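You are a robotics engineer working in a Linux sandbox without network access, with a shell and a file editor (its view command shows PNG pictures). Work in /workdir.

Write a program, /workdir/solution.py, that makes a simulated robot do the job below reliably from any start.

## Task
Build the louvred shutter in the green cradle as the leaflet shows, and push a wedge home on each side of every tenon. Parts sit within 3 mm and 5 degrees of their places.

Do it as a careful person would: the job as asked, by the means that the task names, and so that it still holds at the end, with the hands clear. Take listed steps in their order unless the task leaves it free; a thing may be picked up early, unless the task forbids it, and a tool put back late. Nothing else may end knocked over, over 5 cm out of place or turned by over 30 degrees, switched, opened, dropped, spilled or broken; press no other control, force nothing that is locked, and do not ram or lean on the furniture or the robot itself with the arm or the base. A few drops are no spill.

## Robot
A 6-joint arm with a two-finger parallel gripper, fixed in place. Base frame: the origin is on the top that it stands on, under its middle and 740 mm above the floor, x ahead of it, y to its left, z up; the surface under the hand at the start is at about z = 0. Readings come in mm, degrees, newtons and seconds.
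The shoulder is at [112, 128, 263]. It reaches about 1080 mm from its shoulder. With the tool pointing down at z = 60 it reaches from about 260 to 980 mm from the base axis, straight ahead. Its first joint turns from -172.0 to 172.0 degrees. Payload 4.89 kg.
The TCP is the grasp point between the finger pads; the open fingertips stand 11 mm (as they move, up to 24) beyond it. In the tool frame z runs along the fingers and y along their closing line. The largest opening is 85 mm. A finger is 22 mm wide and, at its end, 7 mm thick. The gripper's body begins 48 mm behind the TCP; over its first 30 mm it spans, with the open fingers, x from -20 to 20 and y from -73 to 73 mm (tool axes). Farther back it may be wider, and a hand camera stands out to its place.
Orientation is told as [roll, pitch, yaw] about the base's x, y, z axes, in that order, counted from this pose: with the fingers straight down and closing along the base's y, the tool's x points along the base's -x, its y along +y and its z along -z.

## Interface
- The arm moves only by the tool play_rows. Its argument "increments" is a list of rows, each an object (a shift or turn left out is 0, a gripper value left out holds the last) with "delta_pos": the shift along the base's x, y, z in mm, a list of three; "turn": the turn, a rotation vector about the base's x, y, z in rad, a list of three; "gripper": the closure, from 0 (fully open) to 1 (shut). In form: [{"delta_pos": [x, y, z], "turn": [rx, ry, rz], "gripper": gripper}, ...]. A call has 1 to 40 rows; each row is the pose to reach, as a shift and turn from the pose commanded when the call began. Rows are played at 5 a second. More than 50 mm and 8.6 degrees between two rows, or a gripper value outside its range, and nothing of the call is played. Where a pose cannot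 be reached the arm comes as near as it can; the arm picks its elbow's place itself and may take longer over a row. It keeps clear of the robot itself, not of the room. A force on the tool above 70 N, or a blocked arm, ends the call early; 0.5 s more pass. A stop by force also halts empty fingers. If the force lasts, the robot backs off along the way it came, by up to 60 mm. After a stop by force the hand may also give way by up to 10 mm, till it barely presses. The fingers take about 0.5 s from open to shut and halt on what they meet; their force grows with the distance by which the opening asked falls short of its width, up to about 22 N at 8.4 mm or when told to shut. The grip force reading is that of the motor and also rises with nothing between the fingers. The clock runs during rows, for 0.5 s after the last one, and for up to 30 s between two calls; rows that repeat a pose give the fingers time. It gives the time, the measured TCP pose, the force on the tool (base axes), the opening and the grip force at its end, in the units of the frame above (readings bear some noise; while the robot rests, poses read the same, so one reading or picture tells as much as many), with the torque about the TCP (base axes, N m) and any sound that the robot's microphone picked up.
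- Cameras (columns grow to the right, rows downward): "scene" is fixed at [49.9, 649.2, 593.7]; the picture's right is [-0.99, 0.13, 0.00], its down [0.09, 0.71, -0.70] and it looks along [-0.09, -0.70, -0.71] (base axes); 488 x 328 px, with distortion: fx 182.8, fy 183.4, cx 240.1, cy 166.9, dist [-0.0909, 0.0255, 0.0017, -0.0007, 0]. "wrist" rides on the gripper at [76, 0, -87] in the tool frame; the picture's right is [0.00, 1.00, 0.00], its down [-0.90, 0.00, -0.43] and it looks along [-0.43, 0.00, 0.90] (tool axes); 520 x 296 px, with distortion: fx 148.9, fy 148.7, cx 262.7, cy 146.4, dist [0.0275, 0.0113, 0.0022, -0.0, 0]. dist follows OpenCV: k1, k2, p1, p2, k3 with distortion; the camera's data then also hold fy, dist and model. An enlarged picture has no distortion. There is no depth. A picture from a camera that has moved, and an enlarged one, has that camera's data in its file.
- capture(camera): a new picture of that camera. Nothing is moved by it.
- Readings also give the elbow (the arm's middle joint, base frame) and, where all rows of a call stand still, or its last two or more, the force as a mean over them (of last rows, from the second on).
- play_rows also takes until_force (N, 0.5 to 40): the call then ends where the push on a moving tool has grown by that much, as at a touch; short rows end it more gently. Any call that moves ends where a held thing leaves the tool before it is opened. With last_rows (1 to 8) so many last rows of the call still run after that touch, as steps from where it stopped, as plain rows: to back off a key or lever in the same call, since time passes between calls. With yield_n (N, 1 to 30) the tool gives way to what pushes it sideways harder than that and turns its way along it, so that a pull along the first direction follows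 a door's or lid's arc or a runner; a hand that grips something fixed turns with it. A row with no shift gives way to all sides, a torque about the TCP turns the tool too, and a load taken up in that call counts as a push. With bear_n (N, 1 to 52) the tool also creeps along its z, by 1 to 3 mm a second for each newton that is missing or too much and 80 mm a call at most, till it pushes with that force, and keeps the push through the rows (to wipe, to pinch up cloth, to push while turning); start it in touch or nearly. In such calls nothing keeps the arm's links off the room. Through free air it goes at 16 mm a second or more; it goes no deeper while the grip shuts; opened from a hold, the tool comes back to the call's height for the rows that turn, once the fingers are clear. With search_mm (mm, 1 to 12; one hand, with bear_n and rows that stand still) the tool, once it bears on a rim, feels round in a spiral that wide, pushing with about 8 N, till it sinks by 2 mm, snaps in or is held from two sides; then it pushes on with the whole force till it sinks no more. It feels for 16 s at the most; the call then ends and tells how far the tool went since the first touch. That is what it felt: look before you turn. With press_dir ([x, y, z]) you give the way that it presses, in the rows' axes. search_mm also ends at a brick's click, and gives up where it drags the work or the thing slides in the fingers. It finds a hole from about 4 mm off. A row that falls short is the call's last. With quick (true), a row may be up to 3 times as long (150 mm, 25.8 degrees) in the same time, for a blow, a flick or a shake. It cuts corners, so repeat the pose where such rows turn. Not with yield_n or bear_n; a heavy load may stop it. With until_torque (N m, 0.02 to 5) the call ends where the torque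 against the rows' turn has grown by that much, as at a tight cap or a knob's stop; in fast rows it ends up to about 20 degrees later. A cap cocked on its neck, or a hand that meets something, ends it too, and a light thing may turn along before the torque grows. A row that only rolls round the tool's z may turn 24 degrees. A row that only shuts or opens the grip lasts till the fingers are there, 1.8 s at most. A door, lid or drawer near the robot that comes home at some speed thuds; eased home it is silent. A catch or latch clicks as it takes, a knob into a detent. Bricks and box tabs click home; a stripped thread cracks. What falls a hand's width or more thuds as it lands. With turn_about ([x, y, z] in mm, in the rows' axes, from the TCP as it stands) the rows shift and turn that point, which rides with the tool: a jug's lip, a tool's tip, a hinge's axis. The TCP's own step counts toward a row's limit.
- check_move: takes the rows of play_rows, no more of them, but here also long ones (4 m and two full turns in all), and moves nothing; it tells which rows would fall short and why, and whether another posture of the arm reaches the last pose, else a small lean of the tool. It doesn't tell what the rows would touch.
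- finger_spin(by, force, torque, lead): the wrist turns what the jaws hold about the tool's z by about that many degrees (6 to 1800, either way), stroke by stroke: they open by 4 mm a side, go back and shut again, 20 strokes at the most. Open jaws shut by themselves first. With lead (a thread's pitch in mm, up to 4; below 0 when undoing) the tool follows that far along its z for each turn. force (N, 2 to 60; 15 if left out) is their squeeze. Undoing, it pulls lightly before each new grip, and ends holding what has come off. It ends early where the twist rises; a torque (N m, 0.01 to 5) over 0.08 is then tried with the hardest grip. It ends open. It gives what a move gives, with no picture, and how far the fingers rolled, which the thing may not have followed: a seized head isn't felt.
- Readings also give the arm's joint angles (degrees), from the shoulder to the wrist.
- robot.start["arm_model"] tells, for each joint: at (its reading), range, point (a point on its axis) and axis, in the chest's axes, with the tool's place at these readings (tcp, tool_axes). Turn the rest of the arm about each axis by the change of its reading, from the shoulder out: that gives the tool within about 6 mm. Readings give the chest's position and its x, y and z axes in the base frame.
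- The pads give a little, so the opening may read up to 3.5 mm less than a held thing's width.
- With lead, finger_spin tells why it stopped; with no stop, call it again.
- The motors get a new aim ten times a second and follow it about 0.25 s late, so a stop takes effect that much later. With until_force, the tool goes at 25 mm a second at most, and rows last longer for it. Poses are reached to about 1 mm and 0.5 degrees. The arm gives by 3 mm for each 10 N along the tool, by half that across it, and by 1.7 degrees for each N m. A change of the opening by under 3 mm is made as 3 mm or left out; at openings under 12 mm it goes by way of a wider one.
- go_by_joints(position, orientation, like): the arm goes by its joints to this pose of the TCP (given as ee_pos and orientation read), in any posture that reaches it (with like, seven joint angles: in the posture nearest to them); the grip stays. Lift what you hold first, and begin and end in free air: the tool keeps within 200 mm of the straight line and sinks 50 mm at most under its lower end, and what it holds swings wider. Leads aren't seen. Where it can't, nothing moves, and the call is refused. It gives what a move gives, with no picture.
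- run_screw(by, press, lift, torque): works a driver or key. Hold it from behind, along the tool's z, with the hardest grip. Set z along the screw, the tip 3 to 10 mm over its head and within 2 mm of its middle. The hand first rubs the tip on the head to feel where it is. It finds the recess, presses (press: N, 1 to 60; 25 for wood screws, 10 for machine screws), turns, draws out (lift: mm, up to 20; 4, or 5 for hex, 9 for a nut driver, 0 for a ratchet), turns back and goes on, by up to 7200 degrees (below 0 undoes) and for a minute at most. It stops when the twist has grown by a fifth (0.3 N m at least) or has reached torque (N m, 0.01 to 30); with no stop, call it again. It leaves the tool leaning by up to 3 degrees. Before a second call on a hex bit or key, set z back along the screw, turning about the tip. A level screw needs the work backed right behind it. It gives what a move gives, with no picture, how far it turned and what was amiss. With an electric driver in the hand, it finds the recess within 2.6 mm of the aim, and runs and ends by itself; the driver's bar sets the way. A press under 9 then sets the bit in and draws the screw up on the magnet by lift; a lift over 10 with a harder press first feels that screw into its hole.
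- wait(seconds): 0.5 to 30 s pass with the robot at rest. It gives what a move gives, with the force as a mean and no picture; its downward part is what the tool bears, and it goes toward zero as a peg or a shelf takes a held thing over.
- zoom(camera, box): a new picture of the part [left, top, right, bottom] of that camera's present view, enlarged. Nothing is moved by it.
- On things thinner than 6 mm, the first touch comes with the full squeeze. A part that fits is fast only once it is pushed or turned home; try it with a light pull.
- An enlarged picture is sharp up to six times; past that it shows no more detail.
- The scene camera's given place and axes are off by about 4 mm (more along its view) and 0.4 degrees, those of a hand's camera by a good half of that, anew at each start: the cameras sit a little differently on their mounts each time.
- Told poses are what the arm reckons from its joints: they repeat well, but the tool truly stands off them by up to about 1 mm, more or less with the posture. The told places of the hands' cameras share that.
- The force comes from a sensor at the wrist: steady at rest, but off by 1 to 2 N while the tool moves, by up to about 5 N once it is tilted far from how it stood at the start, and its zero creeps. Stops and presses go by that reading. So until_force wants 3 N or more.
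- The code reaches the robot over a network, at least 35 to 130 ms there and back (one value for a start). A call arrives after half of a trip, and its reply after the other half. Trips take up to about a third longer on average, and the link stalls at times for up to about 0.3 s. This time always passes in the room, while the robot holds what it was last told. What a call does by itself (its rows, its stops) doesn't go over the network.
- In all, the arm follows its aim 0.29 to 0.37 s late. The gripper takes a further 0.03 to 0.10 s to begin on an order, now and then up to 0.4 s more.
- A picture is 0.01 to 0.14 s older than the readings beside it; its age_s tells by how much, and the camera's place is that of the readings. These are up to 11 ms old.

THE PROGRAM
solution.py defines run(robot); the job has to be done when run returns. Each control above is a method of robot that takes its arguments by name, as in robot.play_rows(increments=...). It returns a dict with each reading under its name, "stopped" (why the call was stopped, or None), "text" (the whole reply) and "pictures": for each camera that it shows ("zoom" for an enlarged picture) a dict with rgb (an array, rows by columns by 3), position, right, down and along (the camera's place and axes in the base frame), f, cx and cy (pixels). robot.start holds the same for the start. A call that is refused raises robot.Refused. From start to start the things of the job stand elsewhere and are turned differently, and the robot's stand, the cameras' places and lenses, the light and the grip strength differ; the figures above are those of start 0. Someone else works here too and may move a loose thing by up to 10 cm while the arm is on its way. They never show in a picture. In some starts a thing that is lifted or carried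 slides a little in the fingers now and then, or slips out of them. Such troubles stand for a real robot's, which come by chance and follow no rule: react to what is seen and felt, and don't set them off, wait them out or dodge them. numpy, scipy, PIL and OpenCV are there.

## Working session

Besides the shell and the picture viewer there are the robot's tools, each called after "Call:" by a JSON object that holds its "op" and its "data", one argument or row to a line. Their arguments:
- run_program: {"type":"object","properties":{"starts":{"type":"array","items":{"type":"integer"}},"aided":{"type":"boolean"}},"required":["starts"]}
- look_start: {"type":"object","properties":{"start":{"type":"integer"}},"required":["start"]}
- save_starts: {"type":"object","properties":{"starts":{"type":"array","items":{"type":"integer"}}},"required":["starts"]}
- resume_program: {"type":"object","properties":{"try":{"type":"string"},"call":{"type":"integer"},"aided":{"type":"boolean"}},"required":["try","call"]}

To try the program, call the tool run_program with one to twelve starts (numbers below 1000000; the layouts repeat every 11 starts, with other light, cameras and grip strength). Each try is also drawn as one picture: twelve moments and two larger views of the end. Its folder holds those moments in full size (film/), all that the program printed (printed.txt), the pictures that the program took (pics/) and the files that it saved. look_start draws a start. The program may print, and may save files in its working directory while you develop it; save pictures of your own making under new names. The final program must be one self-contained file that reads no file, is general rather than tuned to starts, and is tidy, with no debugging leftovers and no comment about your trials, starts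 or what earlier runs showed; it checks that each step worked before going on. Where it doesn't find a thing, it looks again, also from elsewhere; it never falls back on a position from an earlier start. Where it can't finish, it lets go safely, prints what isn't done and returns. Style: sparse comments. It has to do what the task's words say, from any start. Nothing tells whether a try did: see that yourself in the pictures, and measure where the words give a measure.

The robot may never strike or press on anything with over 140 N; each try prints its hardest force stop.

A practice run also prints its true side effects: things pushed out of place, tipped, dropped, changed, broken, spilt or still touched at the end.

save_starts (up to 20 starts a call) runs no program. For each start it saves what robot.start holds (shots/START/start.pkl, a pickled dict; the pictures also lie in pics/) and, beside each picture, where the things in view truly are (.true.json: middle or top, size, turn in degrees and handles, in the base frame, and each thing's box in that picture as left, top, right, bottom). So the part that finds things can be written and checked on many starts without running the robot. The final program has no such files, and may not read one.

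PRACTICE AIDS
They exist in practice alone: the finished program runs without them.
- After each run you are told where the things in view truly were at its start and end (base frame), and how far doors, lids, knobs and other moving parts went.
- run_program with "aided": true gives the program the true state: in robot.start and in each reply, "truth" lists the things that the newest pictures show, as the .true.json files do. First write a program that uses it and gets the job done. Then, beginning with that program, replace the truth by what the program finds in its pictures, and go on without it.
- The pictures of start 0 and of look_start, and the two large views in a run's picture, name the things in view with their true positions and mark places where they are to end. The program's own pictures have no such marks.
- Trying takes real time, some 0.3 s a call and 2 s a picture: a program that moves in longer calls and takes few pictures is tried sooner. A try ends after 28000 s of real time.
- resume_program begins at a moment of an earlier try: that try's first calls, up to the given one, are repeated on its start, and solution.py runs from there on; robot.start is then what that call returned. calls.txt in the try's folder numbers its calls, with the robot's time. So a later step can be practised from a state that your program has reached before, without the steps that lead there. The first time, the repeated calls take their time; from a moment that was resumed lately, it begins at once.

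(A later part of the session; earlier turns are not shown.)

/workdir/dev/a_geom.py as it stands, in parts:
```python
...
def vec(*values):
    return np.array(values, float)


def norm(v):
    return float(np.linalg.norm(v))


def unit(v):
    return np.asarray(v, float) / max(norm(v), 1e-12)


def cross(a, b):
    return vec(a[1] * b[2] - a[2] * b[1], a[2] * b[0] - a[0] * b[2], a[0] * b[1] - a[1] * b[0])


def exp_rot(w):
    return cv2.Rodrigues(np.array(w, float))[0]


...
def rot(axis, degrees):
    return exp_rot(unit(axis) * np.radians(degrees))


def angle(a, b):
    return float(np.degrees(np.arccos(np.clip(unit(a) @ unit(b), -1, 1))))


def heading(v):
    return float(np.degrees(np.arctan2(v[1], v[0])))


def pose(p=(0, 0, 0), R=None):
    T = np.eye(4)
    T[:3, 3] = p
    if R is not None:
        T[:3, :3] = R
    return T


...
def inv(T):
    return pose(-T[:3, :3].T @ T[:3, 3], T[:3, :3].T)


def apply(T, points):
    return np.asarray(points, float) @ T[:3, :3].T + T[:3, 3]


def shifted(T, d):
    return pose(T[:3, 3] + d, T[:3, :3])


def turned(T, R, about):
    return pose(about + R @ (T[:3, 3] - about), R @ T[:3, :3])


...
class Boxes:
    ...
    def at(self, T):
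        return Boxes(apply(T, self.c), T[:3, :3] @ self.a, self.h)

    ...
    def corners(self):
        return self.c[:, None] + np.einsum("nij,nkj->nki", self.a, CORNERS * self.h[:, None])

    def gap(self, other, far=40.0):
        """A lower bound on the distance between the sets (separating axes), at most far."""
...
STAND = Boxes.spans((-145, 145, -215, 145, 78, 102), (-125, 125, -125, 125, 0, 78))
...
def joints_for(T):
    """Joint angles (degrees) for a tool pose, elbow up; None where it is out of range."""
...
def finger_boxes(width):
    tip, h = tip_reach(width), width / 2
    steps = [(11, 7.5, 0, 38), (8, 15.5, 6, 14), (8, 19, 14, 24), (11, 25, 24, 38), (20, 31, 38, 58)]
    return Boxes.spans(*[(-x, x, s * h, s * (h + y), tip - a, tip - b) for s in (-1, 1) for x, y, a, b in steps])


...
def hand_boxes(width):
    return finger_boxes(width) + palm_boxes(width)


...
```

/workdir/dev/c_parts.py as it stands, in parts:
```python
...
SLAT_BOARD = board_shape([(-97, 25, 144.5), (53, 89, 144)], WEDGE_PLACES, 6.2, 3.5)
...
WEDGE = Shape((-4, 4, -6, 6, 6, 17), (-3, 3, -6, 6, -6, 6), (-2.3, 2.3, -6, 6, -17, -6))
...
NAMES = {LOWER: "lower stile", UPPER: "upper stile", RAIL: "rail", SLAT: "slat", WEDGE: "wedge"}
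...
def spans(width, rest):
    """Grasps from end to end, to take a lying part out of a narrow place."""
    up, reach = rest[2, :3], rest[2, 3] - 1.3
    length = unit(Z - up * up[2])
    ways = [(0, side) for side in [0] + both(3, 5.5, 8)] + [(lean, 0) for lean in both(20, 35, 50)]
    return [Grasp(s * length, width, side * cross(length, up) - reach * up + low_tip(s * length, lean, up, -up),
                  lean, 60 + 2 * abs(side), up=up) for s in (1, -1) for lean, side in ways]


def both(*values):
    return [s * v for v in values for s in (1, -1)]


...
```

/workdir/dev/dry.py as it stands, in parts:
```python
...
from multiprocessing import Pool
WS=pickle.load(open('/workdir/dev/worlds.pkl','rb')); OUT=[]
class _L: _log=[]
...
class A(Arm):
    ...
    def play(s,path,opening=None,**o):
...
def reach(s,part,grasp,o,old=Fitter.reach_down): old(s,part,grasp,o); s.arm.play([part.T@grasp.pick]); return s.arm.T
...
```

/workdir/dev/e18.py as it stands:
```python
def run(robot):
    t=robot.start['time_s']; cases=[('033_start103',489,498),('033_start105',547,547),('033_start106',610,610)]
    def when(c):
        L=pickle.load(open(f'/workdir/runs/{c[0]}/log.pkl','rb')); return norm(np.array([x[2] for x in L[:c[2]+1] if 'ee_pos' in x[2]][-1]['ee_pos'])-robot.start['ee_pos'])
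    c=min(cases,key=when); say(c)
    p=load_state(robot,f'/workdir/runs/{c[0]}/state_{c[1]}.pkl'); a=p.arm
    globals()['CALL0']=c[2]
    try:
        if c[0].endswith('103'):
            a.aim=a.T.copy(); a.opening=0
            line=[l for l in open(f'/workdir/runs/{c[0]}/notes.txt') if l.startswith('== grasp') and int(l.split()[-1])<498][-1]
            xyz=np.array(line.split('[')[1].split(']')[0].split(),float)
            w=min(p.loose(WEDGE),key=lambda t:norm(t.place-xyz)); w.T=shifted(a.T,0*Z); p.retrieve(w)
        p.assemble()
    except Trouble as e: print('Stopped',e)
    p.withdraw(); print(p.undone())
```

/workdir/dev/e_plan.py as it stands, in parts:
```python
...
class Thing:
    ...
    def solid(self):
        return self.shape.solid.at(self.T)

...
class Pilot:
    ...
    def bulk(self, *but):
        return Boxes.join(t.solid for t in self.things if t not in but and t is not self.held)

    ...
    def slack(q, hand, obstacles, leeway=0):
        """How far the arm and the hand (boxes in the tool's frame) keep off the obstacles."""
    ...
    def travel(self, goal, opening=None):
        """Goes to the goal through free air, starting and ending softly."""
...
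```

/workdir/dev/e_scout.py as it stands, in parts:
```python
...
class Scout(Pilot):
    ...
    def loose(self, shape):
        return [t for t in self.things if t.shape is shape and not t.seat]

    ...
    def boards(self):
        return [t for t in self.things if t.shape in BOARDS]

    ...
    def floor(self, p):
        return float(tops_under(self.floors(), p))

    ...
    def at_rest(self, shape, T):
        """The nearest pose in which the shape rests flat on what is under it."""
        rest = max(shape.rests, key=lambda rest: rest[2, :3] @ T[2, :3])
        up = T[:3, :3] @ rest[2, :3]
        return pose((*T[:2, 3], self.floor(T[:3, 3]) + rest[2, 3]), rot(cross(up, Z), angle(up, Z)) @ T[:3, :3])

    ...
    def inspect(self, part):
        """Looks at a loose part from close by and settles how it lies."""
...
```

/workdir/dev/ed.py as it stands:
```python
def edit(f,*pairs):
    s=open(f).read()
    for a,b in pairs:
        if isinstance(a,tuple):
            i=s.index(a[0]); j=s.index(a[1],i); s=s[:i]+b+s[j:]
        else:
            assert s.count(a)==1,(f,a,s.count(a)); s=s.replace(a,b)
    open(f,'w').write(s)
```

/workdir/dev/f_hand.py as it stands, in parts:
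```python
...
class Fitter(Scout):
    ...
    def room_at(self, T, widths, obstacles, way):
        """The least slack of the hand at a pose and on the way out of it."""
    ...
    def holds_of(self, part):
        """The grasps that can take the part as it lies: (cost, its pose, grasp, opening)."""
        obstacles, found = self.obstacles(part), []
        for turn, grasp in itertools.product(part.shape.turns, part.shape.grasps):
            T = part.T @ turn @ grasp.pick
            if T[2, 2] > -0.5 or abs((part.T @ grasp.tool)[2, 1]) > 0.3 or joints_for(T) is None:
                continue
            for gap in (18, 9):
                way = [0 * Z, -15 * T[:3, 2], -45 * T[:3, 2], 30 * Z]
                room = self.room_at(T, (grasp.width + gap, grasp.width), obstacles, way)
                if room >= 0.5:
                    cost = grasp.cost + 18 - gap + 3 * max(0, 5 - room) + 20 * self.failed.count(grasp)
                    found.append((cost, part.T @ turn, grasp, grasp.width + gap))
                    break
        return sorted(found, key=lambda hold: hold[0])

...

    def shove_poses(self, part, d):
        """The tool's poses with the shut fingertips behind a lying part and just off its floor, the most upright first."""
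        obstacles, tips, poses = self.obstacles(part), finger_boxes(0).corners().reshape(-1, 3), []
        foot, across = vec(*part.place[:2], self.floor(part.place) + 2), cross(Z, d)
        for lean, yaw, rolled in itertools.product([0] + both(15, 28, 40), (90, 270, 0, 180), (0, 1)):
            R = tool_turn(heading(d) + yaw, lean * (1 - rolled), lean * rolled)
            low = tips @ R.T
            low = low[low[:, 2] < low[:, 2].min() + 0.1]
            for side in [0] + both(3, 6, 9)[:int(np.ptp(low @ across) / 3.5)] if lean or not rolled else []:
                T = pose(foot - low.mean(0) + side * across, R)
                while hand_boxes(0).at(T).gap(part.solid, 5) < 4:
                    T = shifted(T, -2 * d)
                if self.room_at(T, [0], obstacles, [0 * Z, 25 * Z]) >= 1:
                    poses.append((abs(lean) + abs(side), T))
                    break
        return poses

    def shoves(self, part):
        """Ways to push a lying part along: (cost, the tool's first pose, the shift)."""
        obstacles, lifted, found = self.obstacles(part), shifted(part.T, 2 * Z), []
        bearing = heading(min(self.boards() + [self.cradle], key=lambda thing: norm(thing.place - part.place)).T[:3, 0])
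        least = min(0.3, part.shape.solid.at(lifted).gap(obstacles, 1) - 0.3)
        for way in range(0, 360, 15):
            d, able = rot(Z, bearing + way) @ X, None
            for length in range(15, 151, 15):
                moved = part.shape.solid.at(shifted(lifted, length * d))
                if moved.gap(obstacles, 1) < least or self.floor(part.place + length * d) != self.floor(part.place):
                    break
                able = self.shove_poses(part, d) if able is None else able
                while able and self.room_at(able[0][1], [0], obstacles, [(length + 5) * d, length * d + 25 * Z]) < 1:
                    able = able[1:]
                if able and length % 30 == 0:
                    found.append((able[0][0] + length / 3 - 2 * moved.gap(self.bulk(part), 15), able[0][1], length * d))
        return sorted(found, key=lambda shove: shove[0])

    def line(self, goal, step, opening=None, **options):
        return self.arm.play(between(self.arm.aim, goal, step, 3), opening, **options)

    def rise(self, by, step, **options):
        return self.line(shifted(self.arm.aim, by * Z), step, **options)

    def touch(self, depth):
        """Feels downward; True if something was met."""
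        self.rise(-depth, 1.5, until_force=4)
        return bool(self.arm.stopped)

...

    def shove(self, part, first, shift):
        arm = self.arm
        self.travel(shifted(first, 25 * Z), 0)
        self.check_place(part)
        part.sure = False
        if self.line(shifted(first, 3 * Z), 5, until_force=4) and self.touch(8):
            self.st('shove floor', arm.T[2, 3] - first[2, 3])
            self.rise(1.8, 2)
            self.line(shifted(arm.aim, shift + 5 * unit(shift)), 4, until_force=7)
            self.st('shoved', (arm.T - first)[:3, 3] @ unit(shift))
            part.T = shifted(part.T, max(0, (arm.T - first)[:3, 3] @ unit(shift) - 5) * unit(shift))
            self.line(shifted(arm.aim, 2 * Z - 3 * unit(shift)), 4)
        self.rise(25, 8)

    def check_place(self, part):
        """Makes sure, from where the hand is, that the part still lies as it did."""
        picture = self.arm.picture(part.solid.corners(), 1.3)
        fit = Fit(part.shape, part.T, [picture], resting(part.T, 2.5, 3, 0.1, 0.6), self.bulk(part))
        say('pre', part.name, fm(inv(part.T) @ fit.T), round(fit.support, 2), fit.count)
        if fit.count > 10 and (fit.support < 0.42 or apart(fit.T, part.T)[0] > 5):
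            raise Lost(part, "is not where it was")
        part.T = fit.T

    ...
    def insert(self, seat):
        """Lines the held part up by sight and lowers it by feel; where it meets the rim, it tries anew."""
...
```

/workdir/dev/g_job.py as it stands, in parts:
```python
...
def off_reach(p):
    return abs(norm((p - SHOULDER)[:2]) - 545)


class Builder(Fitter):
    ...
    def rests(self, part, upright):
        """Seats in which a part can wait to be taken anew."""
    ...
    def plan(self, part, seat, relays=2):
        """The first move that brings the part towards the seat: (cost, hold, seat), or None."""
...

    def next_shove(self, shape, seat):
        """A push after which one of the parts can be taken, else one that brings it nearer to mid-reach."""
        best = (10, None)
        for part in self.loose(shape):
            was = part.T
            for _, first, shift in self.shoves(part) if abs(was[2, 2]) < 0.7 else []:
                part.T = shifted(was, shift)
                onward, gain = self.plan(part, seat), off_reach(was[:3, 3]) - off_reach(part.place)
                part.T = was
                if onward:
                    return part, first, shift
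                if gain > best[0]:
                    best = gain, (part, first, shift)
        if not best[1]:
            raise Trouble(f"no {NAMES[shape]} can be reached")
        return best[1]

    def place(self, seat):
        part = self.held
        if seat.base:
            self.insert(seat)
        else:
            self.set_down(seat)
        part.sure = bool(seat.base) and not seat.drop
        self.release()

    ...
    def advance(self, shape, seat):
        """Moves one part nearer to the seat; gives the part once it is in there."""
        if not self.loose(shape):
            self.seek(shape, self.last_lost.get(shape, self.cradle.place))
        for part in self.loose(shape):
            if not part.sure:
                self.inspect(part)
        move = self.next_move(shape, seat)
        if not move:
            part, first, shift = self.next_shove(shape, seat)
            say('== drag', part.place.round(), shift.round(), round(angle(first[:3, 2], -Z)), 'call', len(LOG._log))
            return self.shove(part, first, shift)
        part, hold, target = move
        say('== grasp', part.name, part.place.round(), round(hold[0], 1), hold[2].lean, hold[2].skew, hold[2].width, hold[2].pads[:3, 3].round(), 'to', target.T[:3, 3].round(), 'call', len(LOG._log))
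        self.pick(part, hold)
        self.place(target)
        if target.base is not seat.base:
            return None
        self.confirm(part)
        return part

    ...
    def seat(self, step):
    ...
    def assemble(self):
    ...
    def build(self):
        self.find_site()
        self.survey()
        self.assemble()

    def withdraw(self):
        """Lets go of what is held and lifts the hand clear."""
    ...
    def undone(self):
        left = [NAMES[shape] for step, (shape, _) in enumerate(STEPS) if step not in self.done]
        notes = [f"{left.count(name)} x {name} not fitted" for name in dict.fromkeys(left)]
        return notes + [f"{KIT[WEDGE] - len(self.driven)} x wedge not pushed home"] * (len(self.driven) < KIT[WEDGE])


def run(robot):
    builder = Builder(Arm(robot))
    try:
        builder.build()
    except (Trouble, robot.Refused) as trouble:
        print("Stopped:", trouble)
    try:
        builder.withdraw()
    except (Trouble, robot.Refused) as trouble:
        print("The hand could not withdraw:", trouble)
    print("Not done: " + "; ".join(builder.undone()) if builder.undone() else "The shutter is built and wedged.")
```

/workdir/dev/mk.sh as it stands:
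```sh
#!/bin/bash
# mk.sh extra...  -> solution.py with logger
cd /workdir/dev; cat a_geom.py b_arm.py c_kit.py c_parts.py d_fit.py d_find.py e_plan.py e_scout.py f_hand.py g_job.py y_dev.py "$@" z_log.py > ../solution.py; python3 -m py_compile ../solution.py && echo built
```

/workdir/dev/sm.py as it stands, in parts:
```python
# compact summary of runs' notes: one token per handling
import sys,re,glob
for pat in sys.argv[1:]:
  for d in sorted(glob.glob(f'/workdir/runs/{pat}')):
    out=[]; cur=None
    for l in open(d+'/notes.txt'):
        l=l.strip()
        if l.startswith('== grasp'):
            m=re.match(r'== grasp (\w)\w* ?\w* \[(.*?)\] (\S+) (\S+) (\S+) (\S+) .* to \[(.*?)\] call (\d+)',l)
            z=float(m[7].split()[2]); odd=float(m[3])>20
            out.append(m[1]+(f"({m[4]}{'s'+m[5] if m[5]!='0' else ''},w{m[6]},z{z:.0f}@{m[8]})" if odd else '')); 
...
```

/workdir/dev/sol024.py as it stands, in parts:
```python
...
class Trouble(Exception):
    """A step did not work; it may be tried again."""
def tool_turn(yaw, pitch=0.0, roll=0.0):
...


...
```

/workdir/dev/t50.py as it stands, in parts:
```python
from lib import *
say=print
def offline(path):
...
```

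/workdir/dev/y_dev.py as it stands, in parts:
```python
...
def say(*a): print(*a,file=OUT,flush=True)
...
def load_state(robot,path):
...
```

View /workdir/pics/m.png

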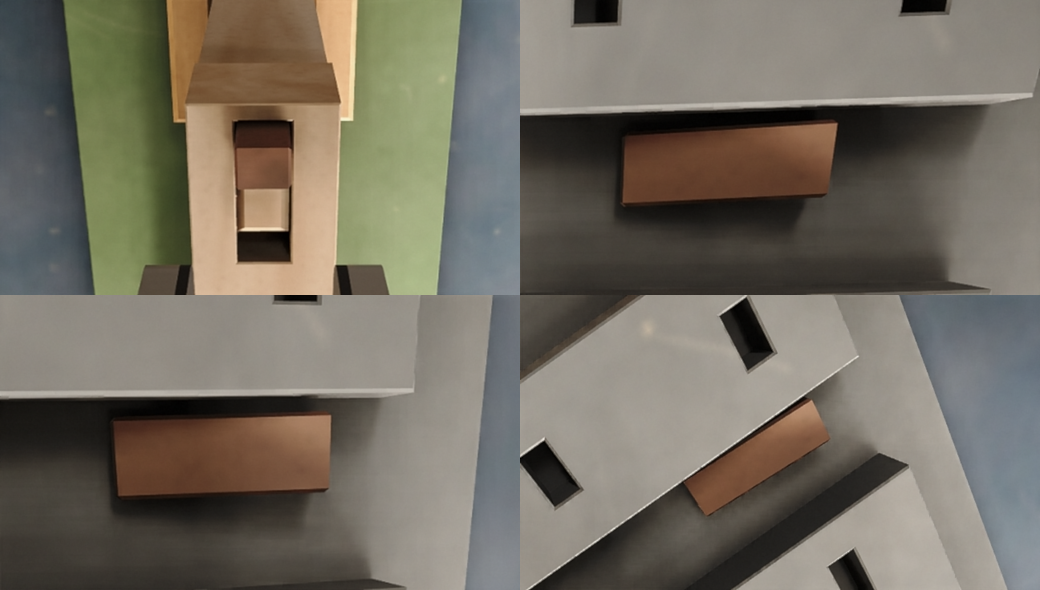

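```bash
cd /workdir/dev; cat > /tmp/e.py <<'E'
import sys; sys.path.insert(0,'/workdir/dev')
from ed import *
edit('f_hand.py',
 (('    def shove_poses','    def line('),'''    def shove_poses(self, part, d):
        """Ways to set a fingertip behind a lying part, just off its floor: (cost, the tool's pose, opening)."""
        obstacles, poses = self.obstacles(part), []
        foot, across = vec(*part.place[:2], self.floor(part.place) + 2), cross(Z, d)
        for lean, yaw, rolled in itertools.product([0] + both(15, 28, 40), (90, 270, 0, 180), (0, 1)):
            R = tool_turn(heading(d) + yaw, lean * (1 - rolled), lean * rolled)
            # Tips that point ahead would ride up on the part, so then the lower finger pushes alone.
            ahead = max(0, R[:, 2] @ d)
            opening = 11 / ahead if rolled and ahead > 0.1 else 0
            low = finger_boxes(opening).corners().reshape(-1, 3) @ R.T
            low = low[low[:, 2] < low[:, 2].min() + 0.1]
            for side in [0] + both(3, 6, 9)[:int(np.ptp(low @ across) / 3.5)] if lean or not rolled else []:
                T = pose(foot - low.mean(0) + side * across, R)
                while hand_boxes(opening).at(T).gap(part.solid, 5) < 4:
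                    T = shifted(T, -2 * d)
                if self.room_at(T, [opening], obstacles, [0 * Z, 25 * Z]) >= 1:
                    poses.append((abs(lean) + abs(side) + ahead * (15 if rolled else 130), T, opening))
                    break
        return sorted(poses, key=lambda option: option[0])

    def shoves(self, part):
        """Ways to push a lying part along, the best first: (the tool's first pose, opening, shift)."""
        obstacles, lifted, found = self.obstacles(part), shifted(part.T, 2 * Z), []
        bearing = heading(min(self.boards() + [self.cradle], key=lambda thing: norm(thing.place - part.place)).T[:3, 0])
        least = min(0.3, part.shape.solid.at(lifted).gap(obstacles, 1) - 0.3)
        for way in range(0, 360, 15):
            d, able = rot(Z, bearing + way) @ X, None
            for length in range(10, 151, 10):
                moved = part.shape.solid.at(shifted(lifted, length * d))
                if moved.gap(obstacles, 1) < least or self.floor(part.place + length * d) != self.floor(part.place):
                    break
                able = self.shove_poses(part, d) if able is None else able
                while able and self.room_at(able[0][1], able[0][2:], obstacles, [(length + 5) * d, length * d + 25 * Z]) < 1:
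                    able = able[1:]
                if able and length in (20, 30, 40, 60, 90, 120, 150):
                    found.append((able[0][0] + length / 3 - 2 * moved.gap(self.bulk(part), 15), *able[0][1:], length * d))
        return [shove[1:] for shove in sorted(found, key=lambda shove: shove[0])]

'''),
 (('    def shove(self','    def check_place'),'''    def shove(self, part, first, opening, shift):
        arm, d = self.arm, unit(shift)
        self.travel(shifted(first, 25 * Z), opening)
        self.check_place(part)
        part.sure = False
        if self.line(shifted(first, 3 * Z), 5, until_force=4) and self.touch(9):
            self.st('shove floor', arm.T[2, 3] - first[2, 3])
            self.rise(1.2, 2)
            goal = shifted(arm.aim, shift + 5 * d)
            for k in range(6):
                if self.line(shifted(goal, 0.3 * k * Z), 4, until_force=8):
                    break
                self.st('shoved', (arm.T - first)[:3, 3] @ d)
            part.T = shifted(part.T, max(0, (arm.T - first)[:3, 3] @ d - 5) * d)
            self.line(shifted(arm.aim, 2 * Z - 3 * d), 4)
        self.rise(25, 8)

'''))
edit('g_job.py',
 (('    def next_shove','    def place('),'''    def next_shove(self, shape, seat):
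        """A push after which one of the parts can be taken, else one that brings it nearer to mid-reach."""
        best = (10, None)
        for part in self.loose(shape):
            was = part.T
            for shove in self.shoves(part) if abs(was[2, 2]) < 0.7 else []:
                part.T = shifted(was, shove[-1])
                onward, gain = self.plan(part, seat), off_reach(was[:3, 3]) - off_reach(part.place)
                part.T = was
                if onward:
                    return part, *shove
                if gain > best[0]:
                    best = gain, (part, *shove)
        if not best[1]:
            raise Trouble(f"no {NAMES[shape]} can be reached")
        return best[1]

'''),
 ('''            part, first, shift = self.next_shove(shape, seat)
''','''            part, first, opening, shift = self.next_shove(shape, seat)
'''),
 ('self.shove(part, first, shift)','self.shove(part, first, opening, shift)'))
E
python3 /tmp/e.py; cat > t56.py <<'E'
from t50 import *
import time
p=offline('/workdir/runs/033_start105/state_547.pkl'); w=p.loose(WEDGE)[0]; B=p.loose(SLAT_BOARD)[0]; T0=w.T.copy(); seat=p.seat(18)
print((inv(B.T)@w.T).round(2)[:3], B.T[:3,1])
for dy in range(-70,130,15):
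    w.T=shifted(T0,dy*B.T[:3,1]); t=time.time(); m=p.plan(w,seat)
    S=[] if m else p.shoves(w)
    print((inv(B.T)@w.T)[1,3].round(),w.place.round(),len(p.holds_of(w)),m and (round(m[0]),m[1][2].width,m[1][2].lean),[(int(round(s@B.T[:3,1])),round(angle(f[:3,2],-Z)),round(o)) for f,o,s in S if abs(s@B.T[:3,0])<1][:9],len(S),round(time.time()-t))
E
OMP_NUM_THREADS=1 python3 t56.py
```

```text
[[-0.000e+00 -1.000e+00  2.000e-02  4.650e+01]
 [ 7.000e-02 -2.000e-02 -1.000e+00 -9.114e+01]
 [ 1.000e+00 -0.000e+00  7.000e-02  1.180e+01]] [ 0.72552643 -0.6881943   0.        ]
-161.0 [212. -39.  12.] 2 (88, 11.6, 130) [] 0 1
-146.0 [223. -49.  12.] 1 (99, 11.6, 130) [] 0 1
-131.0 [234. -59.  12.] 0 None [(-20, 28, 23), (-30, 40, 17)] 2 6
-116.0 [245. -70.  12.] 0 None [(-20, 28, 23), (-30, 28, 23), (-40, 28, 23)] 3 6
-101.0 [256. -80.  12.] 0 None [(20, 28, 0), (30, 28, 0), (40, 28, 0), (-20, 28, 23), (-30, 28, 23), (-40, 28, 23), (60, 28, 0), (90, 28, 0), (120, 28, 0)] 11 7
-86.0 [267. -90.  12.] 0 None [(20, 28, 0), (30, 28, 0), (40, 28, 0), (-20, 28, 23), (-30, 28, 23), (60, 28, 0), (-40, 28, 23), (-60, 28, 23), (90, 28, 0)] 11 7
-71.0 [ 278. -101.   12.] 0 None [(-20, 15, 43), (20, 28, 0), (30, 28, 0), (40, 28, 0), (-30, 28, 23), (60, 28, 0), (-40, 28, 23), (-60, 28, 23), (90, 28, 0)] 12 7
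-56.0 [ 289. -111.   12.] 0 None [(-20, 15, 43), (-30, 15, 43), (20, 28, 0), (30, 28, 0), (40, 28, 0), (60, 28, 0), (-40, 28, 23), (-60, 28, 23), (90, 28, 0)] 12 7
-41.0 [ 299. -121.   12.] 0 None [(20, 15, 0), (30, 15, 0), (-20, 15, 43), (40, 15, 0), (-30, 15, 43), (-40, 15, 43), (60, 15, 0), (90, 15, 0), (120, 15, 0)] 13 7
-26.0 [ 310. -132.   12.] 0 None [(-20, 0, 0), (20, 15, 0), (30, 15, 0), (40, 15, 0), (-30, 15, 43), (-40, 15, 43), (60, 15, 0), (-60, 15, 43), (90, 15, 0)] 13 7
-11.0 [ 321. -142.   12.] 2 (101, 34, 0) [] 0 1
4.0 [ 332. -152.   12.] 2 (101, 34, 0) [] 0 1
19.0 [ 343. -163.   12.] 2 (101, 34, 0) [] 0 1
34.0 [ 354. -173.   12.] 2 (101, 34, 0) [] 0 1
```

```bash
cd /workdir/dev; cat > e19.py <<'E'
def run(robot):
    p=load_state(robot,'/workdir/runs/033_start105/state_547.pkl'); a=p.arm
    w=p.loose(WEDGE)[0]; B=p.loose(SLAT_BOARD)[0]
    try:
        for want in (40,-40,60,-60):
            f,o,s=min(p.shoves(w),key=lambda x:abs(x[2]@B.T[:3,1]-want).round()); was=w.place.copy()
            p.shove(w,f,o,s); p.inspect(w); print(want,round(s@B.T[:3,1]),round(angle(f[:3,2],-Z)),round(o),'moved',(B.T[:3,:3].T@(w.place-was)).round(1))
        p.assemble()
    except Trouble as e: print('Stopped',e)
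    p.withdraw(); print(p.undone())
E
./mk.sh e19.py
```

```text
built
```

Call:
{"op": "resume_program", "data": {
  "try": "033_start105",
  "call": 547,
  "aided": true
}}

```text
start 105: the program crashed; ended at 910 s after 13 calls; force stops 0; side effects: none; picture: runs/035_start105/film.png
truly, at the start (base frame, mm): lower stile middle [827.0, 387.0, 23.0], turned -41.0 degrees; upper stile middle [876.0, 442.0, 23.0], turned -41.0 degrees; tenoned rail middle [684.0, 390.0, 76.0], turned -131.0 degrees; tenoned rail middle [766.0, 318.0, 76.0], turned -131.0 degrees; tenoned rail middle [848.0, 245.0, 76.0], turned -131.0 degrees; oak slat middle [322.0, 17.0, 64.0], turned -134.0 degrees; oak slat middle [275.0, -33.0, 64.0], turned -134.0 degrees; oak slat middle [380.0, -39.0, 64.0], turned -134.0 degrees; oak slat middle [333.0, -88.0, 64.0], turned -134.0 degrees; oak slat middle [438.0, -94.0, 64.0], turned -134.0 degrees; oak slat middle [391.0, -143.0, 64.0], turned -134.0 degrees; oak slat middle [496.0, -149.0, 64.0], turned -134.0 degrees; oak slat middle [449.0, -198.0, 64.0], turned -134.0 degrees; small walnut wedge middle [247.0, 118.0, 17.0], turned 12.0 degrees; small walnut wedge middle [263.0, -87.0, 11.0], turned -42.0 degrees; small walnut wedge middle [293.0, -152.0, 25.0], turned -44.0 degrees
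truly, at the end (base frame, mm): lower stile middle [607.0, 113.0, 29.0], turned -135.0 degrees; upper stile middle [607.0, 113.0, 149.0], turned -135.0 degrees; tenoned rail middle [509.0, 16.0, 98.0], turned -135.0 degrees; tenoned rail middle [607.0, 113.0, 98.0], turned -135.0 degrees; tenoned rail middle [705.0, 210.0, 98.0], turned -135.0 degrees; oak slat middle [665.0, 170.0, 86.0], turned 90.0 degrees; oak slat middle [682.0, 187.0, 86.0], turned -90.0 degrees; oak slat middle [584.0, 90.0, 86.0], turned -90.0 degrees; oak slat middle [550.0, 56.0, 86.0], turned -90.0 degrees; oak slat middle [567.0, 73.0, 86.0], turned -90.0 degrees; small walnut wedge middle [285.0, -111.0, 11.0], turned -43.0 degrees; small walnut wedge middle [499.0, 6.0, 163.0], turned 45.0 degrees; small walnut wedge middle [598.0, 104.0, 163.0], turned 45.0 degrees; slat parts board middle [360.0, -117.0, 11.0], turned -134.0 degrees; shutter cradle middle [607.0, 113.0, 16.0], turned -135.0 degrees; louvred shutter leaflet middle [757.0, -128.0, 133.0], turned -137.0 degrees
40 40 28 0 moved [ 2.1 32.   0.1]
Traceback (most recent call last):
  File "solution.py", line 2051, in run
    try: _run(r)
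         ~~~~^^^
  File "solution.py", line 2024, in run
    p.shove(w,f,o,s); p.inspect(w); print(want,round(s@B.T[:3,1]),round(angle(f[:3,2],-Z)),round(o),'moved',(B.T[:3,:3].T@(w.place-was)).round(1))
    ~~~~~~~^^^^^^^^^
  File "solution.py", line 1484, in shove
    self.travel(shifted(first, 25 * Z), opening)
    ~~~~~~~~~~~^^^^^^^^^^^^^^^^^^^^^^^^^^^^^^^^^
  File "solution.py", line 1045, in travel
    if not arm.play([arm.aim] * 2 * (width < arm.width - 10) + path + [goal], opening):
                    ~~~~~~~~~~~~~~^~~~~~~~~~~~~~~~~~~~~~~~~~
TypeError: can't multiply sequence by non-int of type 'numpy.bool'
```

```bash
cd /workdir/dev; cat > /tmp/e.py <<'E'
import sys; sys.path.insert(0,'/workdir/dev')
from ed import *
edit('e_plan.py',
 ('''        if not arm.play([arm.aim] * 2 * (width < arm.width - 10) + path + [goal], opening):''',
  '''        pause = [arm.aim] * 2 if width < arm.width - 10 else []
        if not arm.play(pause + path + [goal], opening):'''))
edit('g_job.py',
 ('''        builder.build()
    except (Trouble, robot.Refused) as trouble:
''','''        builder.build()
    except Exception as trouble:
        say('!! END', __import__('traceback').format_exc())
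'''),
 ('''        builder.withdraw()
    except (Trouble, robot.Refused) as trouble:
''','''        builder.withdraw()
    except Exception as trouble:
        say('!! END', __import__('traceback').format_exc())
'''))
E
python3 /tmp/e.py; ./mk.sh e19.py; grep -e shove ../runs/035_start105/notes.txt | cut -c1-120
```

```text
built
    shove floor h=-4.3 t 896 aim-p [0. 0. 0.] F [0.3 1.6 0.5] w 0.0 stopped in row 6: the force on the tool  
```

Call:
{"op": "resume_program", "data": {
  "try": "033_start105",
  "call": 547,
  "aided": true
}}

```text
start 105: the program ran to its end; ended at 1253 s after 180 calls; force stops 0; side effects: none; picture: runs/036_start105/film.png
truly, at the start (base frame, mm): lower stile middle [827.0, 387.0, 23.0], turned -41.0 degrees; upper stile middle [876.0, 442.0, 23.0], turned -41.0 degrees; tenoned rail middle [684.0, 390.0, 76.0], turned -131.0 degrees; tenoned rail middle [766.0, 318.0, 76.0], turned -131.0 degrees; tenoned rail middle [848.0, 245.0, 76.0], turned -131.0 degrees; oak slat middle [322.0, 17.0, 64.0], turned -134.0 degrees; oak slat middle [275.0, -33.0, 64.0], turned -134.0 degrees; oak slat middle [380.0, -39.0, 64.0], turned -134.0 degrees; oak slat middle [333.0, -88.0, 64.0], turned -134.0 degrees; oak slat middle [438.0, -94.0, 64.0], turned -134.0 degrees; oak slat middle [391.0, -143.0, 64.0], turned -134.0 degrees; oak slat middle [496.0, -149.0, 64.0], turned -134.0 degrees; oak slat middle [449.0, -198.0, 64.0], turned -134.0 degrees; small walnut wedge middle [247.0, 118.0, 17.0], turned 12.0 degrees; small walnut wedge middle [263.0, -87.0, 11.0], turned -42.0 degrees; small walnut wedge middle [293.0, -152.0, 25.0], turned -44.0 degrees
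truly, at the end (base frame, mm): lower stile middle [608.0, 113.0, 29.0], turned -135.0 degrees; upper stile middle [609.0, 113.0, 149.0], turned -135.0 degrees; tenoned rail middle [511.0, 16.0, 98.0], turned -135.0 degrees; tenoned rail middle [608.0, 113.0, 98.0], turned -135.0 degrees; tenoned rail middle [706.0, 211.0, 98.0], turned -135.0 degrees; oak slat middle [665.0, 170.0, 86.0], turned 90.0 degrees; oak slat middle [682.0, 187.0, 86.0], turned -90.0 degrees; oak slat middle [534.0, 39.0, 86.0], turned -90.0 degrees; oak slat middle [551.0, 56.0, 86.0], turned -90.0 degrees; oak slat middle [631.0, 137.0, 86.0], turned -90.0 degrees; oak slat middle [568.0, 73.0, 86.0], turned -90.0 degrees; oak slat middle [648.0, 153.0, 86.0], turned -90.0 degrees; small walnut wedge middle [696.0, 202.0, 163.0], turned 45.0 degrees; small walnut wedge middle [522.0, 25.0, 163.0], turned 45.0 degrees; small walnut wedge middle [716.0, 221.0, 163.0], turned 45.0 degrees; small walnut wedge middle [619.0, 123.0, 163.0], turned 45.0 degrees
40 40 28 0 moved [ 1.9 32.4 -0. ]
-40 -40 28 23 moved [ -0.2 -37.5  -0.2]
60 60 28 0 moved [ 1.1 54.5  0. ]
-60 -60 28 23 moved [ -0.8 -60.1   0.1]
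[]
```

```bash
cd /workdir/dev; python3 sm.py '036*'; ./mk.sh e18.py
```

```text
036_start105 DRAG@52 w(0s0.0,w34,z3@64) w(-38s0.0,w11.6,z170@85). R-1.1 R-1.0 R-0.9 R-0.8 R-1.0 R-0.9
built
```

Call:
{"op": "resume_program", "data": {
  "try": "033_start103",
  "call": 498,
  "aided": true
}}

```text
start 103: the program ran to its end; ended at 937 s after 63 calls; force stops 0; side effects: none; picture: runs/037_start103/film.png
truly, at the start (base frame, mm): lower stile middle [854.0, 389.0, 23.0], turned -50.0 degrees; upper stile middle [910.0, 437.0, 23.0], turned -50.0 degrees; tenoned rail middle [712.0, 414.0, 76.0], turned -140.0 degrees; tenoned rail middle [783.0, 330.0, 76.0], turned -140.0 degrees; tenoned rail middle [987.0, 164.0, 17.0], turned 55.0 degrees; oak slat middle [336.0, 25.0, 64.0], turned -135.0 degrees; oak slat middle [288.0, -23.0, 64.0], turned -135.0 degrees; oak slat middle [392.0, -32.0, 64.0], turned -135.0 degrees; oak slat middle [344.0, -80.0, 64.0], turned -135.0 degrees; oak slat middle [449.0, -88.0, 64.0], turned -135.0 degrees; oak slat middle [401.0, -136.0, 64.0], turned -135.0 degrees; oak slat middle [506.0, -145.0, 64.0], turned -135.0 degrees; oak slat middle [457.0, -193.0, 64.0], turned -135.0 degrees; small walnut wedge middle [235.0, -121.0, 25.0], turned -175.0 degrees; small walnut wedge middle [467.0, -258.0, 17.0], turned 124.0 degrees; small walnut wedge middle [484.0, -223.0, 25.0], turned 46.0 degrees
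truly, at the end (base frame, mm): lower stile middle [608.0, 113.0, 29.0], turned -135.0 degrees; upper stile middle [608.0, 113.0, 149.0], turned -135.0 degrees; tenoned rail middle [608.0, 113.0, 98.0], turned -135.0 degrees; tenoned rail middle [706.0, 210.0, 98.0], turned -135.0 degrees; tenoned rail middle [511.0, 15.0, 98.0], turned 45.0 degrees; small walnut wedge middle [696.0, 200.0, 163.0], turned -135.0 degrees; small walnut wedge middle [715.0, 220.0, 163.0], turned 44.0 degrees; small walnut wedge middle [602.0, 52.0, 17.0], turned 44.0 degrees; small walnut wedge middle [501.0, 4.0, 163.0], turned 45.0 degrees; small walnut wedge middle [598.0, 103.0, 163.0], turned -134.0 degrees; small walnut wedge middle [617.0, 122.0, 163.0], turned 45.0 degrees; shutter cradle middle [608.0, 113.0, 16.0], turned -135.0 degrees; slat parts board middle [371.0, -110.0, 11.0], turned -135.0 degrees; louvred shutter leaflet middle [806.0, -85.0, 133.0], turned -135.0 degrees
Stopped no wedge can be reached
['1 x wedge not fitted', '6 x wedge not pushed home']
```

```bash
cd /workdir/dev; grep -v -e servo -e '^    ' ../runs/037_start103/notes.txt | cut -c1-200 | uniq -c | head -40; ls ../runs/037_start103/
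```

```text
      1 ('033_start103', 489, 498)
      1 hunt wedge 0.71 [599.4 51.3 9.6][ -37.3 -106.1 96.3]
      1 -- state 515 done 16
      1 inspect wedge 0.95 ['0.51+0.79', '0.60+0.89', '0.40+0.79', '0.47+0.74', '0.45+0.88', '0.57+0.83', '0.36+0.71', '0.47+0.55'] [603.3 50.6 17.4][ 100.7 40.6 -103.9] tilt 88.6
      1 == grasp wedge [ 311. -198.   25.] 0.0 0 0 11.6 [ 0.  0. 15.] to [618. 122. 170.] call 22
      1 pre wedge [ 0.2 0.6 -0. ][-0.6 -0.3 0.5] 0.8 51
      1   held [-0.1 0.5 -0. ][-0. 0.3 0.3] 0.85 23 slid [-0.3 0.5 0.3][-0. 0.3 0.3] 0.85
      1   base [0.4 0.5 0. ][ 0. 0. -0.1] 0.76 53
      1 after [-1.2 -0.4 2. ][-2.5 2.1 -0.5] 0.83 34
      1 -- state 539 done 17
      1 == grasp wedge [ 484. -225.   25.] 0.0 0 0 11.6 [ 0.  0. 15.] to [502.   4. 170.] call 42
      1 pre wedge [1.5 0.8 0. ][-0.3 0.1 -0.3] 0.78 51
      1   held [-0.3 0.5 -0. ][ 0. -0.2 0.1] 0.82 25 slid [-0.3 0.5 0. ][ 0. -0.2 0.2] 0.82
      1   base [0.2 1.1 0. ][0. 0. 0.1] 0.81 69
      1 after [-1.1 0.3 1.6][-1.2 0.6 -0.3] 0.85 31
      1 -- state 560 done 18
     10 !! Trouble('no wedge can be reached') call 63 None
calls.txt
film
film.png
log.pkl
notes.txt
pics
printed.txt
solution.py
state_515.pkl
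state_539.pkl
state_560.pkl
```

```bash
cd /workdir/dev; cat > t57.py <<'E'
from t50 import *
p=offline('/workdir/runs/037_start103/state_560.pkl'); w=p.loose(WEDGE)[0]; C=p.cradle.T
np.set_printoptions(precision=2,suppress=True)
print((inv(C)@w.T)[:3], p.floor(w.place)); H=p.holds_of(w); print([(round(h[0]),h[2].width,h[2].lean) for h in H])
ob=p.obstacles(w)
for g in WEDGE.grasps:
    T=w.T@g.pick
    if T[2,2]>-.5 or abs(T[2,1])>.3 or g.width!=34: continue
    q=joints_for(T); hb=hand_boxes(43).at(T)
    print(g.lean,(C[:3,:3].T@T[:3,2]).round(1),(C[:3,:3].T@T[:3,0]).round(1),None if q is None else (round(p.slack(q,hand_boxes(43),ob),1),[(t.name or 'x',round(hb.gap(t.solid,5),1)) for t in p.things if t is not w and hb.gap(t.solid,5)<1], round(finger_boxes(34).at(T).corners()[...,2].min(),1)))
print(len(p.shoves(w)))
E
OMP_NUM_THREADS=1 python3 t57.py | cut -c1-200
```

```text
[[ 0.02  0.04  1.   47.7 ]
 [-0.02  1.   -0.04 39.68]
 [-1.   -0.02  0.03 17.44]] 14.0
[]
35 [-0.  -0.8 -0.6] [ 0.   0.6 -0.8] (-67.9, [('x', -14.8), ('x', -35.1)], np.float64(-1.3))
50 [-0.  -0.7 -0.8] [ 0.   0.8 -0.7] (-10.8, [('x', -10.8), ('x', -6.4)], np.float64(2.5))
-35 [-0.  -0.8 -0.6] [-0.  -0.6  0.8] (-67.9, [('x', -14.8)], np.float64(-1.3))
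-50 [-0.  -0.7 -0.8] [-0.  -0.8  0.7] (-10.8, [('x', -10.8)], np.float64(2.5))
0 [-0. -0. -1.] [ 0.  1. -0.] (-24.7, [('x', 0.9), ('rail', -11.7), ('slat', -13.0), ('slat', -20.7), ('slat', -11.1), ('upper stile', -24.7), ('wedge', -1.9)], np.float64(14.0))
0 [-0. -0. -1.] [ 0.  1. -0.] (-21.7, [('x', 1.0), ('rail', -11.8), ('slat', -15.1), ('slat', -17.7), ('slat', -14.1), ('upper stile', -21.7), ('rail', 0.6), ('wedge', -4.9)], np.float64(14.1))
0 [-0. -0. -1.] [ 0.  1. -0.] (-27.7, [('x', 0.9), ('rail', -10.4), ('slat', -10.0), ('slat', -23.7), ('slat', -12.4), ('upper stile', -27.7)], np.float64(14.0))
0 [-0. -0. -1.] [ 0.  1. -0.] (-21.9, [('x', 1.0), ('rail', -11.9), ('slat', -1.1), ('slat', -16.8), ('slat', -17.6), ('slat', -16.6), ('upper stile', -21.9), ('rail', 0.6), ('wedge', -7.4)], np.float
0 [-0. -0. -1.] [ 0.  1. -0.] (-30.2, [('x', 0.8), ('rail', -7.9), ('slat', -7.5), ('slat', -24.3), ('slat', -14.1), ('upper stile', -30.2)], np.float64(13.9))
0 [-0. -0. -1.] [ 0.  1. -0.] (-24.4, [('rail', -12.0), ('slat', -3.6), ('slat', -18.5), ('slat', -20.1), ('slat', -19.1), ('upper stile', -24.4), ('rail', 0.6), ('wedge', -9.5)], np.float64(14.2))
0 [-0. -0. -1.] [ 0.  1. -0.] (-30.4, [('x', 0.8), ('rail', -5.4), ('slat', -5.0), ('slat', -22.6), ('slat', -15.8), ('upper stile', -30.4)], np.float64(13.9))
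20 [-0.   0.3 -0.9] [0.1 0.9 0.3] (-50.1, [('rail', -23.1), ('slat', -19.7), ('slat', -28.0), ('slat', -40.9), ('slat', -40.1), ('slat', 0.9), ('upper stile', -50.1), ('rail', 0.6), ('wedge', -9.6)], 
-20 [-0.1 -0.4 -0.9] [ 0.   0.9 -0.4] (-10.1, [('slat', -8.7), ('slat', -7.8), ('upper stile', -10.1)], np.float64(14.2))
35 [-0.   0.6 -0.8] [0.1 0.8 0.6] (-47.1, [('x', 0.9), ('rail', -37.8), ('slat', -26.8), ('slat', -45.2), ('slat', -46.2), ('slat', -47.1), ('slat', -0.1), ('upper stile', -32.9), ('lower stile', -3.8
-35 [-0.1 -0.6 -0.8] [ 0.   0.8 -0.6] (0.9, [('x', 0.9)], np.float64(14.2))
50 [ 0.   0.8 -0.7] [0.1 0.7 0.8] (-38.8, [('x', 0.7), ('rail', -35.1), ('slat', -25.4), ('slat', -28.3), ('slat', -29.3), ('slat', -30.2), ('slat', 0.0), ('upper stile', -38.8), ('lower stile', -12.3
-50 [-0.1 -0.8 -0.6] [-0.   0.6 -0.8] (-29.2, [('x', 0.7), ('x', -10.3)], np.float64(14.2))
0 [-0. -0. -1.] [-0. -1.  0.] (-24.9, [('x', 0.9), ('rail', -11.7), ('slat', -13.0), ('slat', -20.7), ('slat', -13.2), ('upper stile', -24.9), ('wedge', -1.9)], np.float64(14.0))
0 [-0. -0. -1.] [-0. -1.  0.] (-21.9, [('x', 1.0), ('rail', -11.8), ('slat', -15.1), ('slat', -17.7), ('slat', -14.1), ('upper stile', -21.9), ('rail', 0.6), ('wedge', -4.9)], np.float64(14.1))
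0 [-0. -0. -1.] [-0. -1.  0.] (-27.8, [('x', 0.9), ('rail', -10.4), ('slat', -10.0), ('slat', -23.7), ('slat', -15.2), ('upper stile', -27.8)], np.float64(14.0))
0 [-0. -0. -1.] [-0. -1.  0.] (-21.9, [('x', 1.0), ('rail', -11.9), ('slat', -1.1), ('slat', -16.8), ('slat', -17.6), ('slat', -16.6), ('upper stile', -21.9), ('rail', 0.6), ('wedge', -7.4)], np.float
0 [-0. -0. -1.] [-0. -1.  0.] (-30.3, [('x', 0.8), ('rail', -7.9), ('slat', -8.0), ('slat', -24.8), ('slat', -16.9), ('upper stile', -30.3)], np.float64(13.9))
0 [-0. -0. -1.] [-0. -1.  0.] (-24.4, [('rail', -12.0), ('slat', -3.6), ('slat', -18.5), ('slat', -20.1), ('slat', -19.1), ('upper stile', -24.4), ('rail', 0.6), ('wedge', -9.5)], np.float64(14.2))
0 [-0. -0. -1.] [-0. -1.  0.] (-32.8, [('x', 0.8), ('rail', -5.4), ('slat', -8.0), ('slat', -24.8), ('slat', -18.6), ('upper stile', -32.8)], np.float64(13.9))
20 [-0.1 -0.4 -0.9] [-0.  -0.9  0.4] (-31.0, [('slat', -2.8), ('slat', -7.6), ('slat', -6.3), ('upper stile', -31.0)], np.float64(14.2))
-20 [-0.   0.3 -0.9] [-0.1 -0.9 -0.3] (-50.1, [('rail', -23.1), ('slat', -19.7), ('slat', -28.0), ('slat', -40.9), ('slat', -40.1), ('slat', 0.9), ('upper stile', -50.1), ('rail', 0.6), ('wedge', -9.6
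35 [-0.1 -0.6 -0.8] [-0.  -0.8  0.6] (-7.5, [('x', 0.9), ('upper stile', -7.5)], np.float64(14.2))
-35 [-0.   0.6 -0.8] [-0.1 -0.8 -0.6] (-47.1, [('x', 0.9), ('rail', -37.8), ('slat', -26.8), ('slat', -45.2), ('slat', -46.2), ('slat', -47.1), ('slat', -0.1), ('upper stile', -32.9), ('lower stile', 
50 [-0.1 -0.8 -0.6] [ 0.  -0.6  0.8] (-29.2, [('x', 0.7)], np.float64(14.2))
-50 [ 0.   0.8 -0.7] [-0.1 -0.7 -0.8] (-35.1, [('x', 0.7), ('rail', -35.1), ('slat', -25.4), ('slat', -28.3), ('slat', -29.3), ('slat', -30.2), ('slat', 0.0), ('upper stile', -21.5), ('lower stile', -
-35 [ 0.   0.8 -0.6] [0.  0.6 0.8] (-34.7, [('x', -14.5), ('rail', -21.3), ('slat', -13.7), ('slat', -25.5), ('slat', -18.2), ('slat', -18.4), ('slat', 0.6), ('upper stile', -34.7), ('lower stile', -2
-50 [ 0.   0.6 -0.8] [0.  0.8 0.6] (-47.6, [('x', -10.4), ('rail', -33.6), ('slat', -21.0), ('slat', -28.1), ('slat', -27.9), ('slat', -28.8), ('slat', -3.8), ('upper stile', -47.6), ('lower stile', -
35 [ 0.   0.8 -0.6] [-0.  -0.6 -0.8] (-28.7, [('x', -14.5), ('rail', -21.3), ('slat', -13.7), ('slat', -25.5), ('slat', -15.6), ('slat', -16.5), ('slat', 0.6), ('lower stile', -28.7)], np.float64(-1.1
50 [ 0.   0.6 -0.8] [-0.  -0.8 -0.6] (-33.6, [('x', -10.4), ('rail', -33.6), ('slat', -21.0), ('slat', -28.1), ('slat', -27.9), ('slat', -28.8), ('slat', -3.8), ('upper stile', -25.5), ('lower stile',
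20
```

```bash
cd /workdir/dev; cat > t57.py <<'E'
from t50 import *
p=offline('/workdir/runs/037_start103/state_560.pkl'); w=p.loose(WEDGE)[0]; C=p.cradle.T; T0=w.T.copy(); seat=p.seat(18)
np.set_printoptions(precision=2,suppress=True)
print([(tuple(int(v) for v in (C[:3,:3].T@s)[:2].round()),round(angle(f[:3,2],-Z))) for f,o,s in p.shoves(w)])
ob=p.obstacles(w)
for dy in (0,10,20,30):
    w.T=shifted(T0,dy*C[:3,1]); H=p.holds_of(w); print(dy,[(round(h[0]),h[2].width,h[2].lean) for h in H], p.plan(w,seat) is not None)
    for g in WEDGE.grasps:
        T=w.T@g.pick
        if T[2,2]>-.5 or abs(T[2,1])>.3 or g.width!=34 or p.slack(joints_for(T),hand_boxes(43),ob)<.5: continue
        print('   ',g.lean,[round(p.slack(joints_for(shifted(T,d)),hand_boxes(43),ob),1) for d in (0*Z,-15*T[:3,2],-45*T[:3,2],30*Z)],round(p.slack(joints_for(T),hand_boxes(34),ob),1))
E
OMP_NUM_THREADS=1 python3 t57.py | cut -c1-500
```

```text
[((20, 0), 28), ((-19, -5), 28), ((19, -5), 28), ((-20, 0), 28), ((30, 0), 28), ((-30, 0), 28), ((-40, 0), 28), ((40, 0), 28), ((14, -14), 40), ((17, -10), 40), ((-60, 0), 28), ((-29, -8), 40), ((29, -8), 40), ((26, -15), 40), ((-39, -10), 40), ((39, -10), 40), ((-90, 0), 28), ((-120, 0), 28), ((-150, 0), 28), ((-14, -14), 40)]
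0 [] False
    -35 [0.9, 13.0, 18.5, 6.8] 0.2
10 [] False
    -35 [0.9, 13.0, 9.8, 16.8] 0.2
20 [] False
    -20 [1.0, 12.8, 22.0, 7.5] 0.2
    -35 [0.9, 4.3, 1.1, 20.8] 0.2
    35 [0.9, 13.0, 22.0, 22.0] 0.2
30 [] False
    -20 [1.0, 15.0, 22.0, 17.5] 0.2
    35 [0.9, 13.0, 16.9, 22.0] 0.2
```

```bash
cd /workdir/dev; cat > /tmp/e.py <<'E'
import sys; sys.path.insert(0,'/workdir/dev')
from ed import *
edit('f_hand.py',
 ('''        obstacles, found = self.obstacles(part), []
        for turn, grasp in''','''        obstacles, floor, found = self.obstacles(part), self.floor(part.place), []
        for turn, grasp in'''),
 ('''            for gap in (18, 9):
''','''            T = shifted(T, np.clip(floor + 1.2 - finger_boxes(grasp.width).at(T).corners()[..., 2].min(), 0, 2) * Z)
            for gap in (18, 9):
'''))
edit('c_parts.py',('both(20, 35, 50)]','both(12, 20, 28, 35, 42, 50)]'))
E
python3 /tmp/e.py; cat > t58.py <<'E'
# coverage: a wedge lying at random places (late in the job); can it be brought to a seat?
from t50 import *
import time,lib
from multiprocessing import Pool
lib.say=lambda *a:None
STATES=['037_start103/state_560','033_start106/state_588','033_start105/state_547']
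def one(n):
    rng=np.random.default_rng(n); p=offline(f'/workdir/runs/{STATES[n%3]}.pkl'); w=p.loose(WEDGE)[0]; C=p.cradle.T; seat=p.seat(18); B=p.loose(SLAT_BOARD)[0]
    while True:
        kind=rng.choice(['way','shutter','top'],p=[.45,.45,.1])
        if kind=='way': s=rng.random(); xy=(s*apply(C,(rng.uniform(-150,150),0,0))+(1-s)*apply(B.T,(71,rng.uniform(-125,125),0)))+rng.normal(size=3)*35; xy[2]=20
        elif kind=='shutter': xy=apply(C,(rng.uniform(-190,190),rng.normal()*60,20))
        else: xy=apply(C,(rng.uniform(-150,150),rng.uniform(-8,8),170))
        T=pose(xy,rot(Z,rng.uniform(0,360))@WEDGE.rests[rng.choice([1,2,2,2,3,4,4,4])][:3,:3]); w.T=p.at_rest(WEDGE,T)
        if WEDGE.solid.at(shifted(w.T,1.5*Z)).gap(p.bulk(w)+STAND,2)>0: break
    w.T=turned(w.T,exp_rot(np.radians(rng.normal(size=3)*1.2)),w.place); w.T[2,3]+=rng.normal()*.3
    at=(inv(C)@w.T)[:3,3].round(); yaw=round(heading((inv(C)@w.T)[:3,2])); t=time.time(); log=[]
    for k in range(4):
        m=p.plan(w,seat)
        if m: log.append(f'w{m[1][2].width}/{m[1][2].lean}'); ok=True; break
        try: _,f,o,s=p.next_shove(WEDGE,seat); w.T=shifted(w.T,s); log.append(f'S{norm(s):.0f}')
        except Trouble: ok=False; break
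    else: ok=False
    return ok,n,kind,at,yaw,log,round(time.time()-t)
if __name__=='__main__':
    R=Pool(2).map(one,[int(a) for a in sys.argv[1:]] or range(150),1)
    for k in ('way','shutter','top'): print(k,sum(r[0] for r in R if r[2]==k),'/',sum(r[2]==k for r in R),'shoved',sum(r[0] and len(r[5])>1 for r in R if r[2]==k))
    for r in R:
        if not r[0]: print(*r[1:])
E
OMP_NUM_THREADS=1 timeout 570 python3 t58.py | cut -c1-200
```

```text
way 63 / 66 shoved 5
shutter 49 / 65 shoved 13
top 19 / 19 shoved 0
0 shutter [-87.  38.  17.] 142 [] 10
17 shutter [-129.  -32.   37.] 176 [] 7
23 shutter [-32. -32.  17.] 157 [] 9
25 way [189. -23.   6.] -101 ['S30'] 19
38 shutter [-95.  46.  19.] -85 [] 12
45 shutter [113.  41.  20.] 11 [] 10
49 shutter [69. 47. 20.] -46 ['S20'] 33
53 shutter [-79.  35.  17.] 171 [] 11
54 way [106. -41.  17.] -2 [] 8
68 shutter [132.  43.  17.] -179 [] 9
83 shutter [-4. 33. 18.] 25 [] 9
86 shutter [-123.   40.   20.] 179 [] 9
91 shutter [18. 36. 20.] -28 ['S20'] 23
96 shutter [ 89. -49.  17.] 132 ['S40', 'S60'] 34
99 shutter [-81. -36.  20.] 35 [] 11
117 shutter [152.  44.  17.] 14 [] 8
137 shutter [-85. -38.  19.] 89 [] 8
142 shutter [ 20. -35.  17.] -143 [] 7
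143 way [ 52. -37.  20.] 86 ['S60'] 18
```

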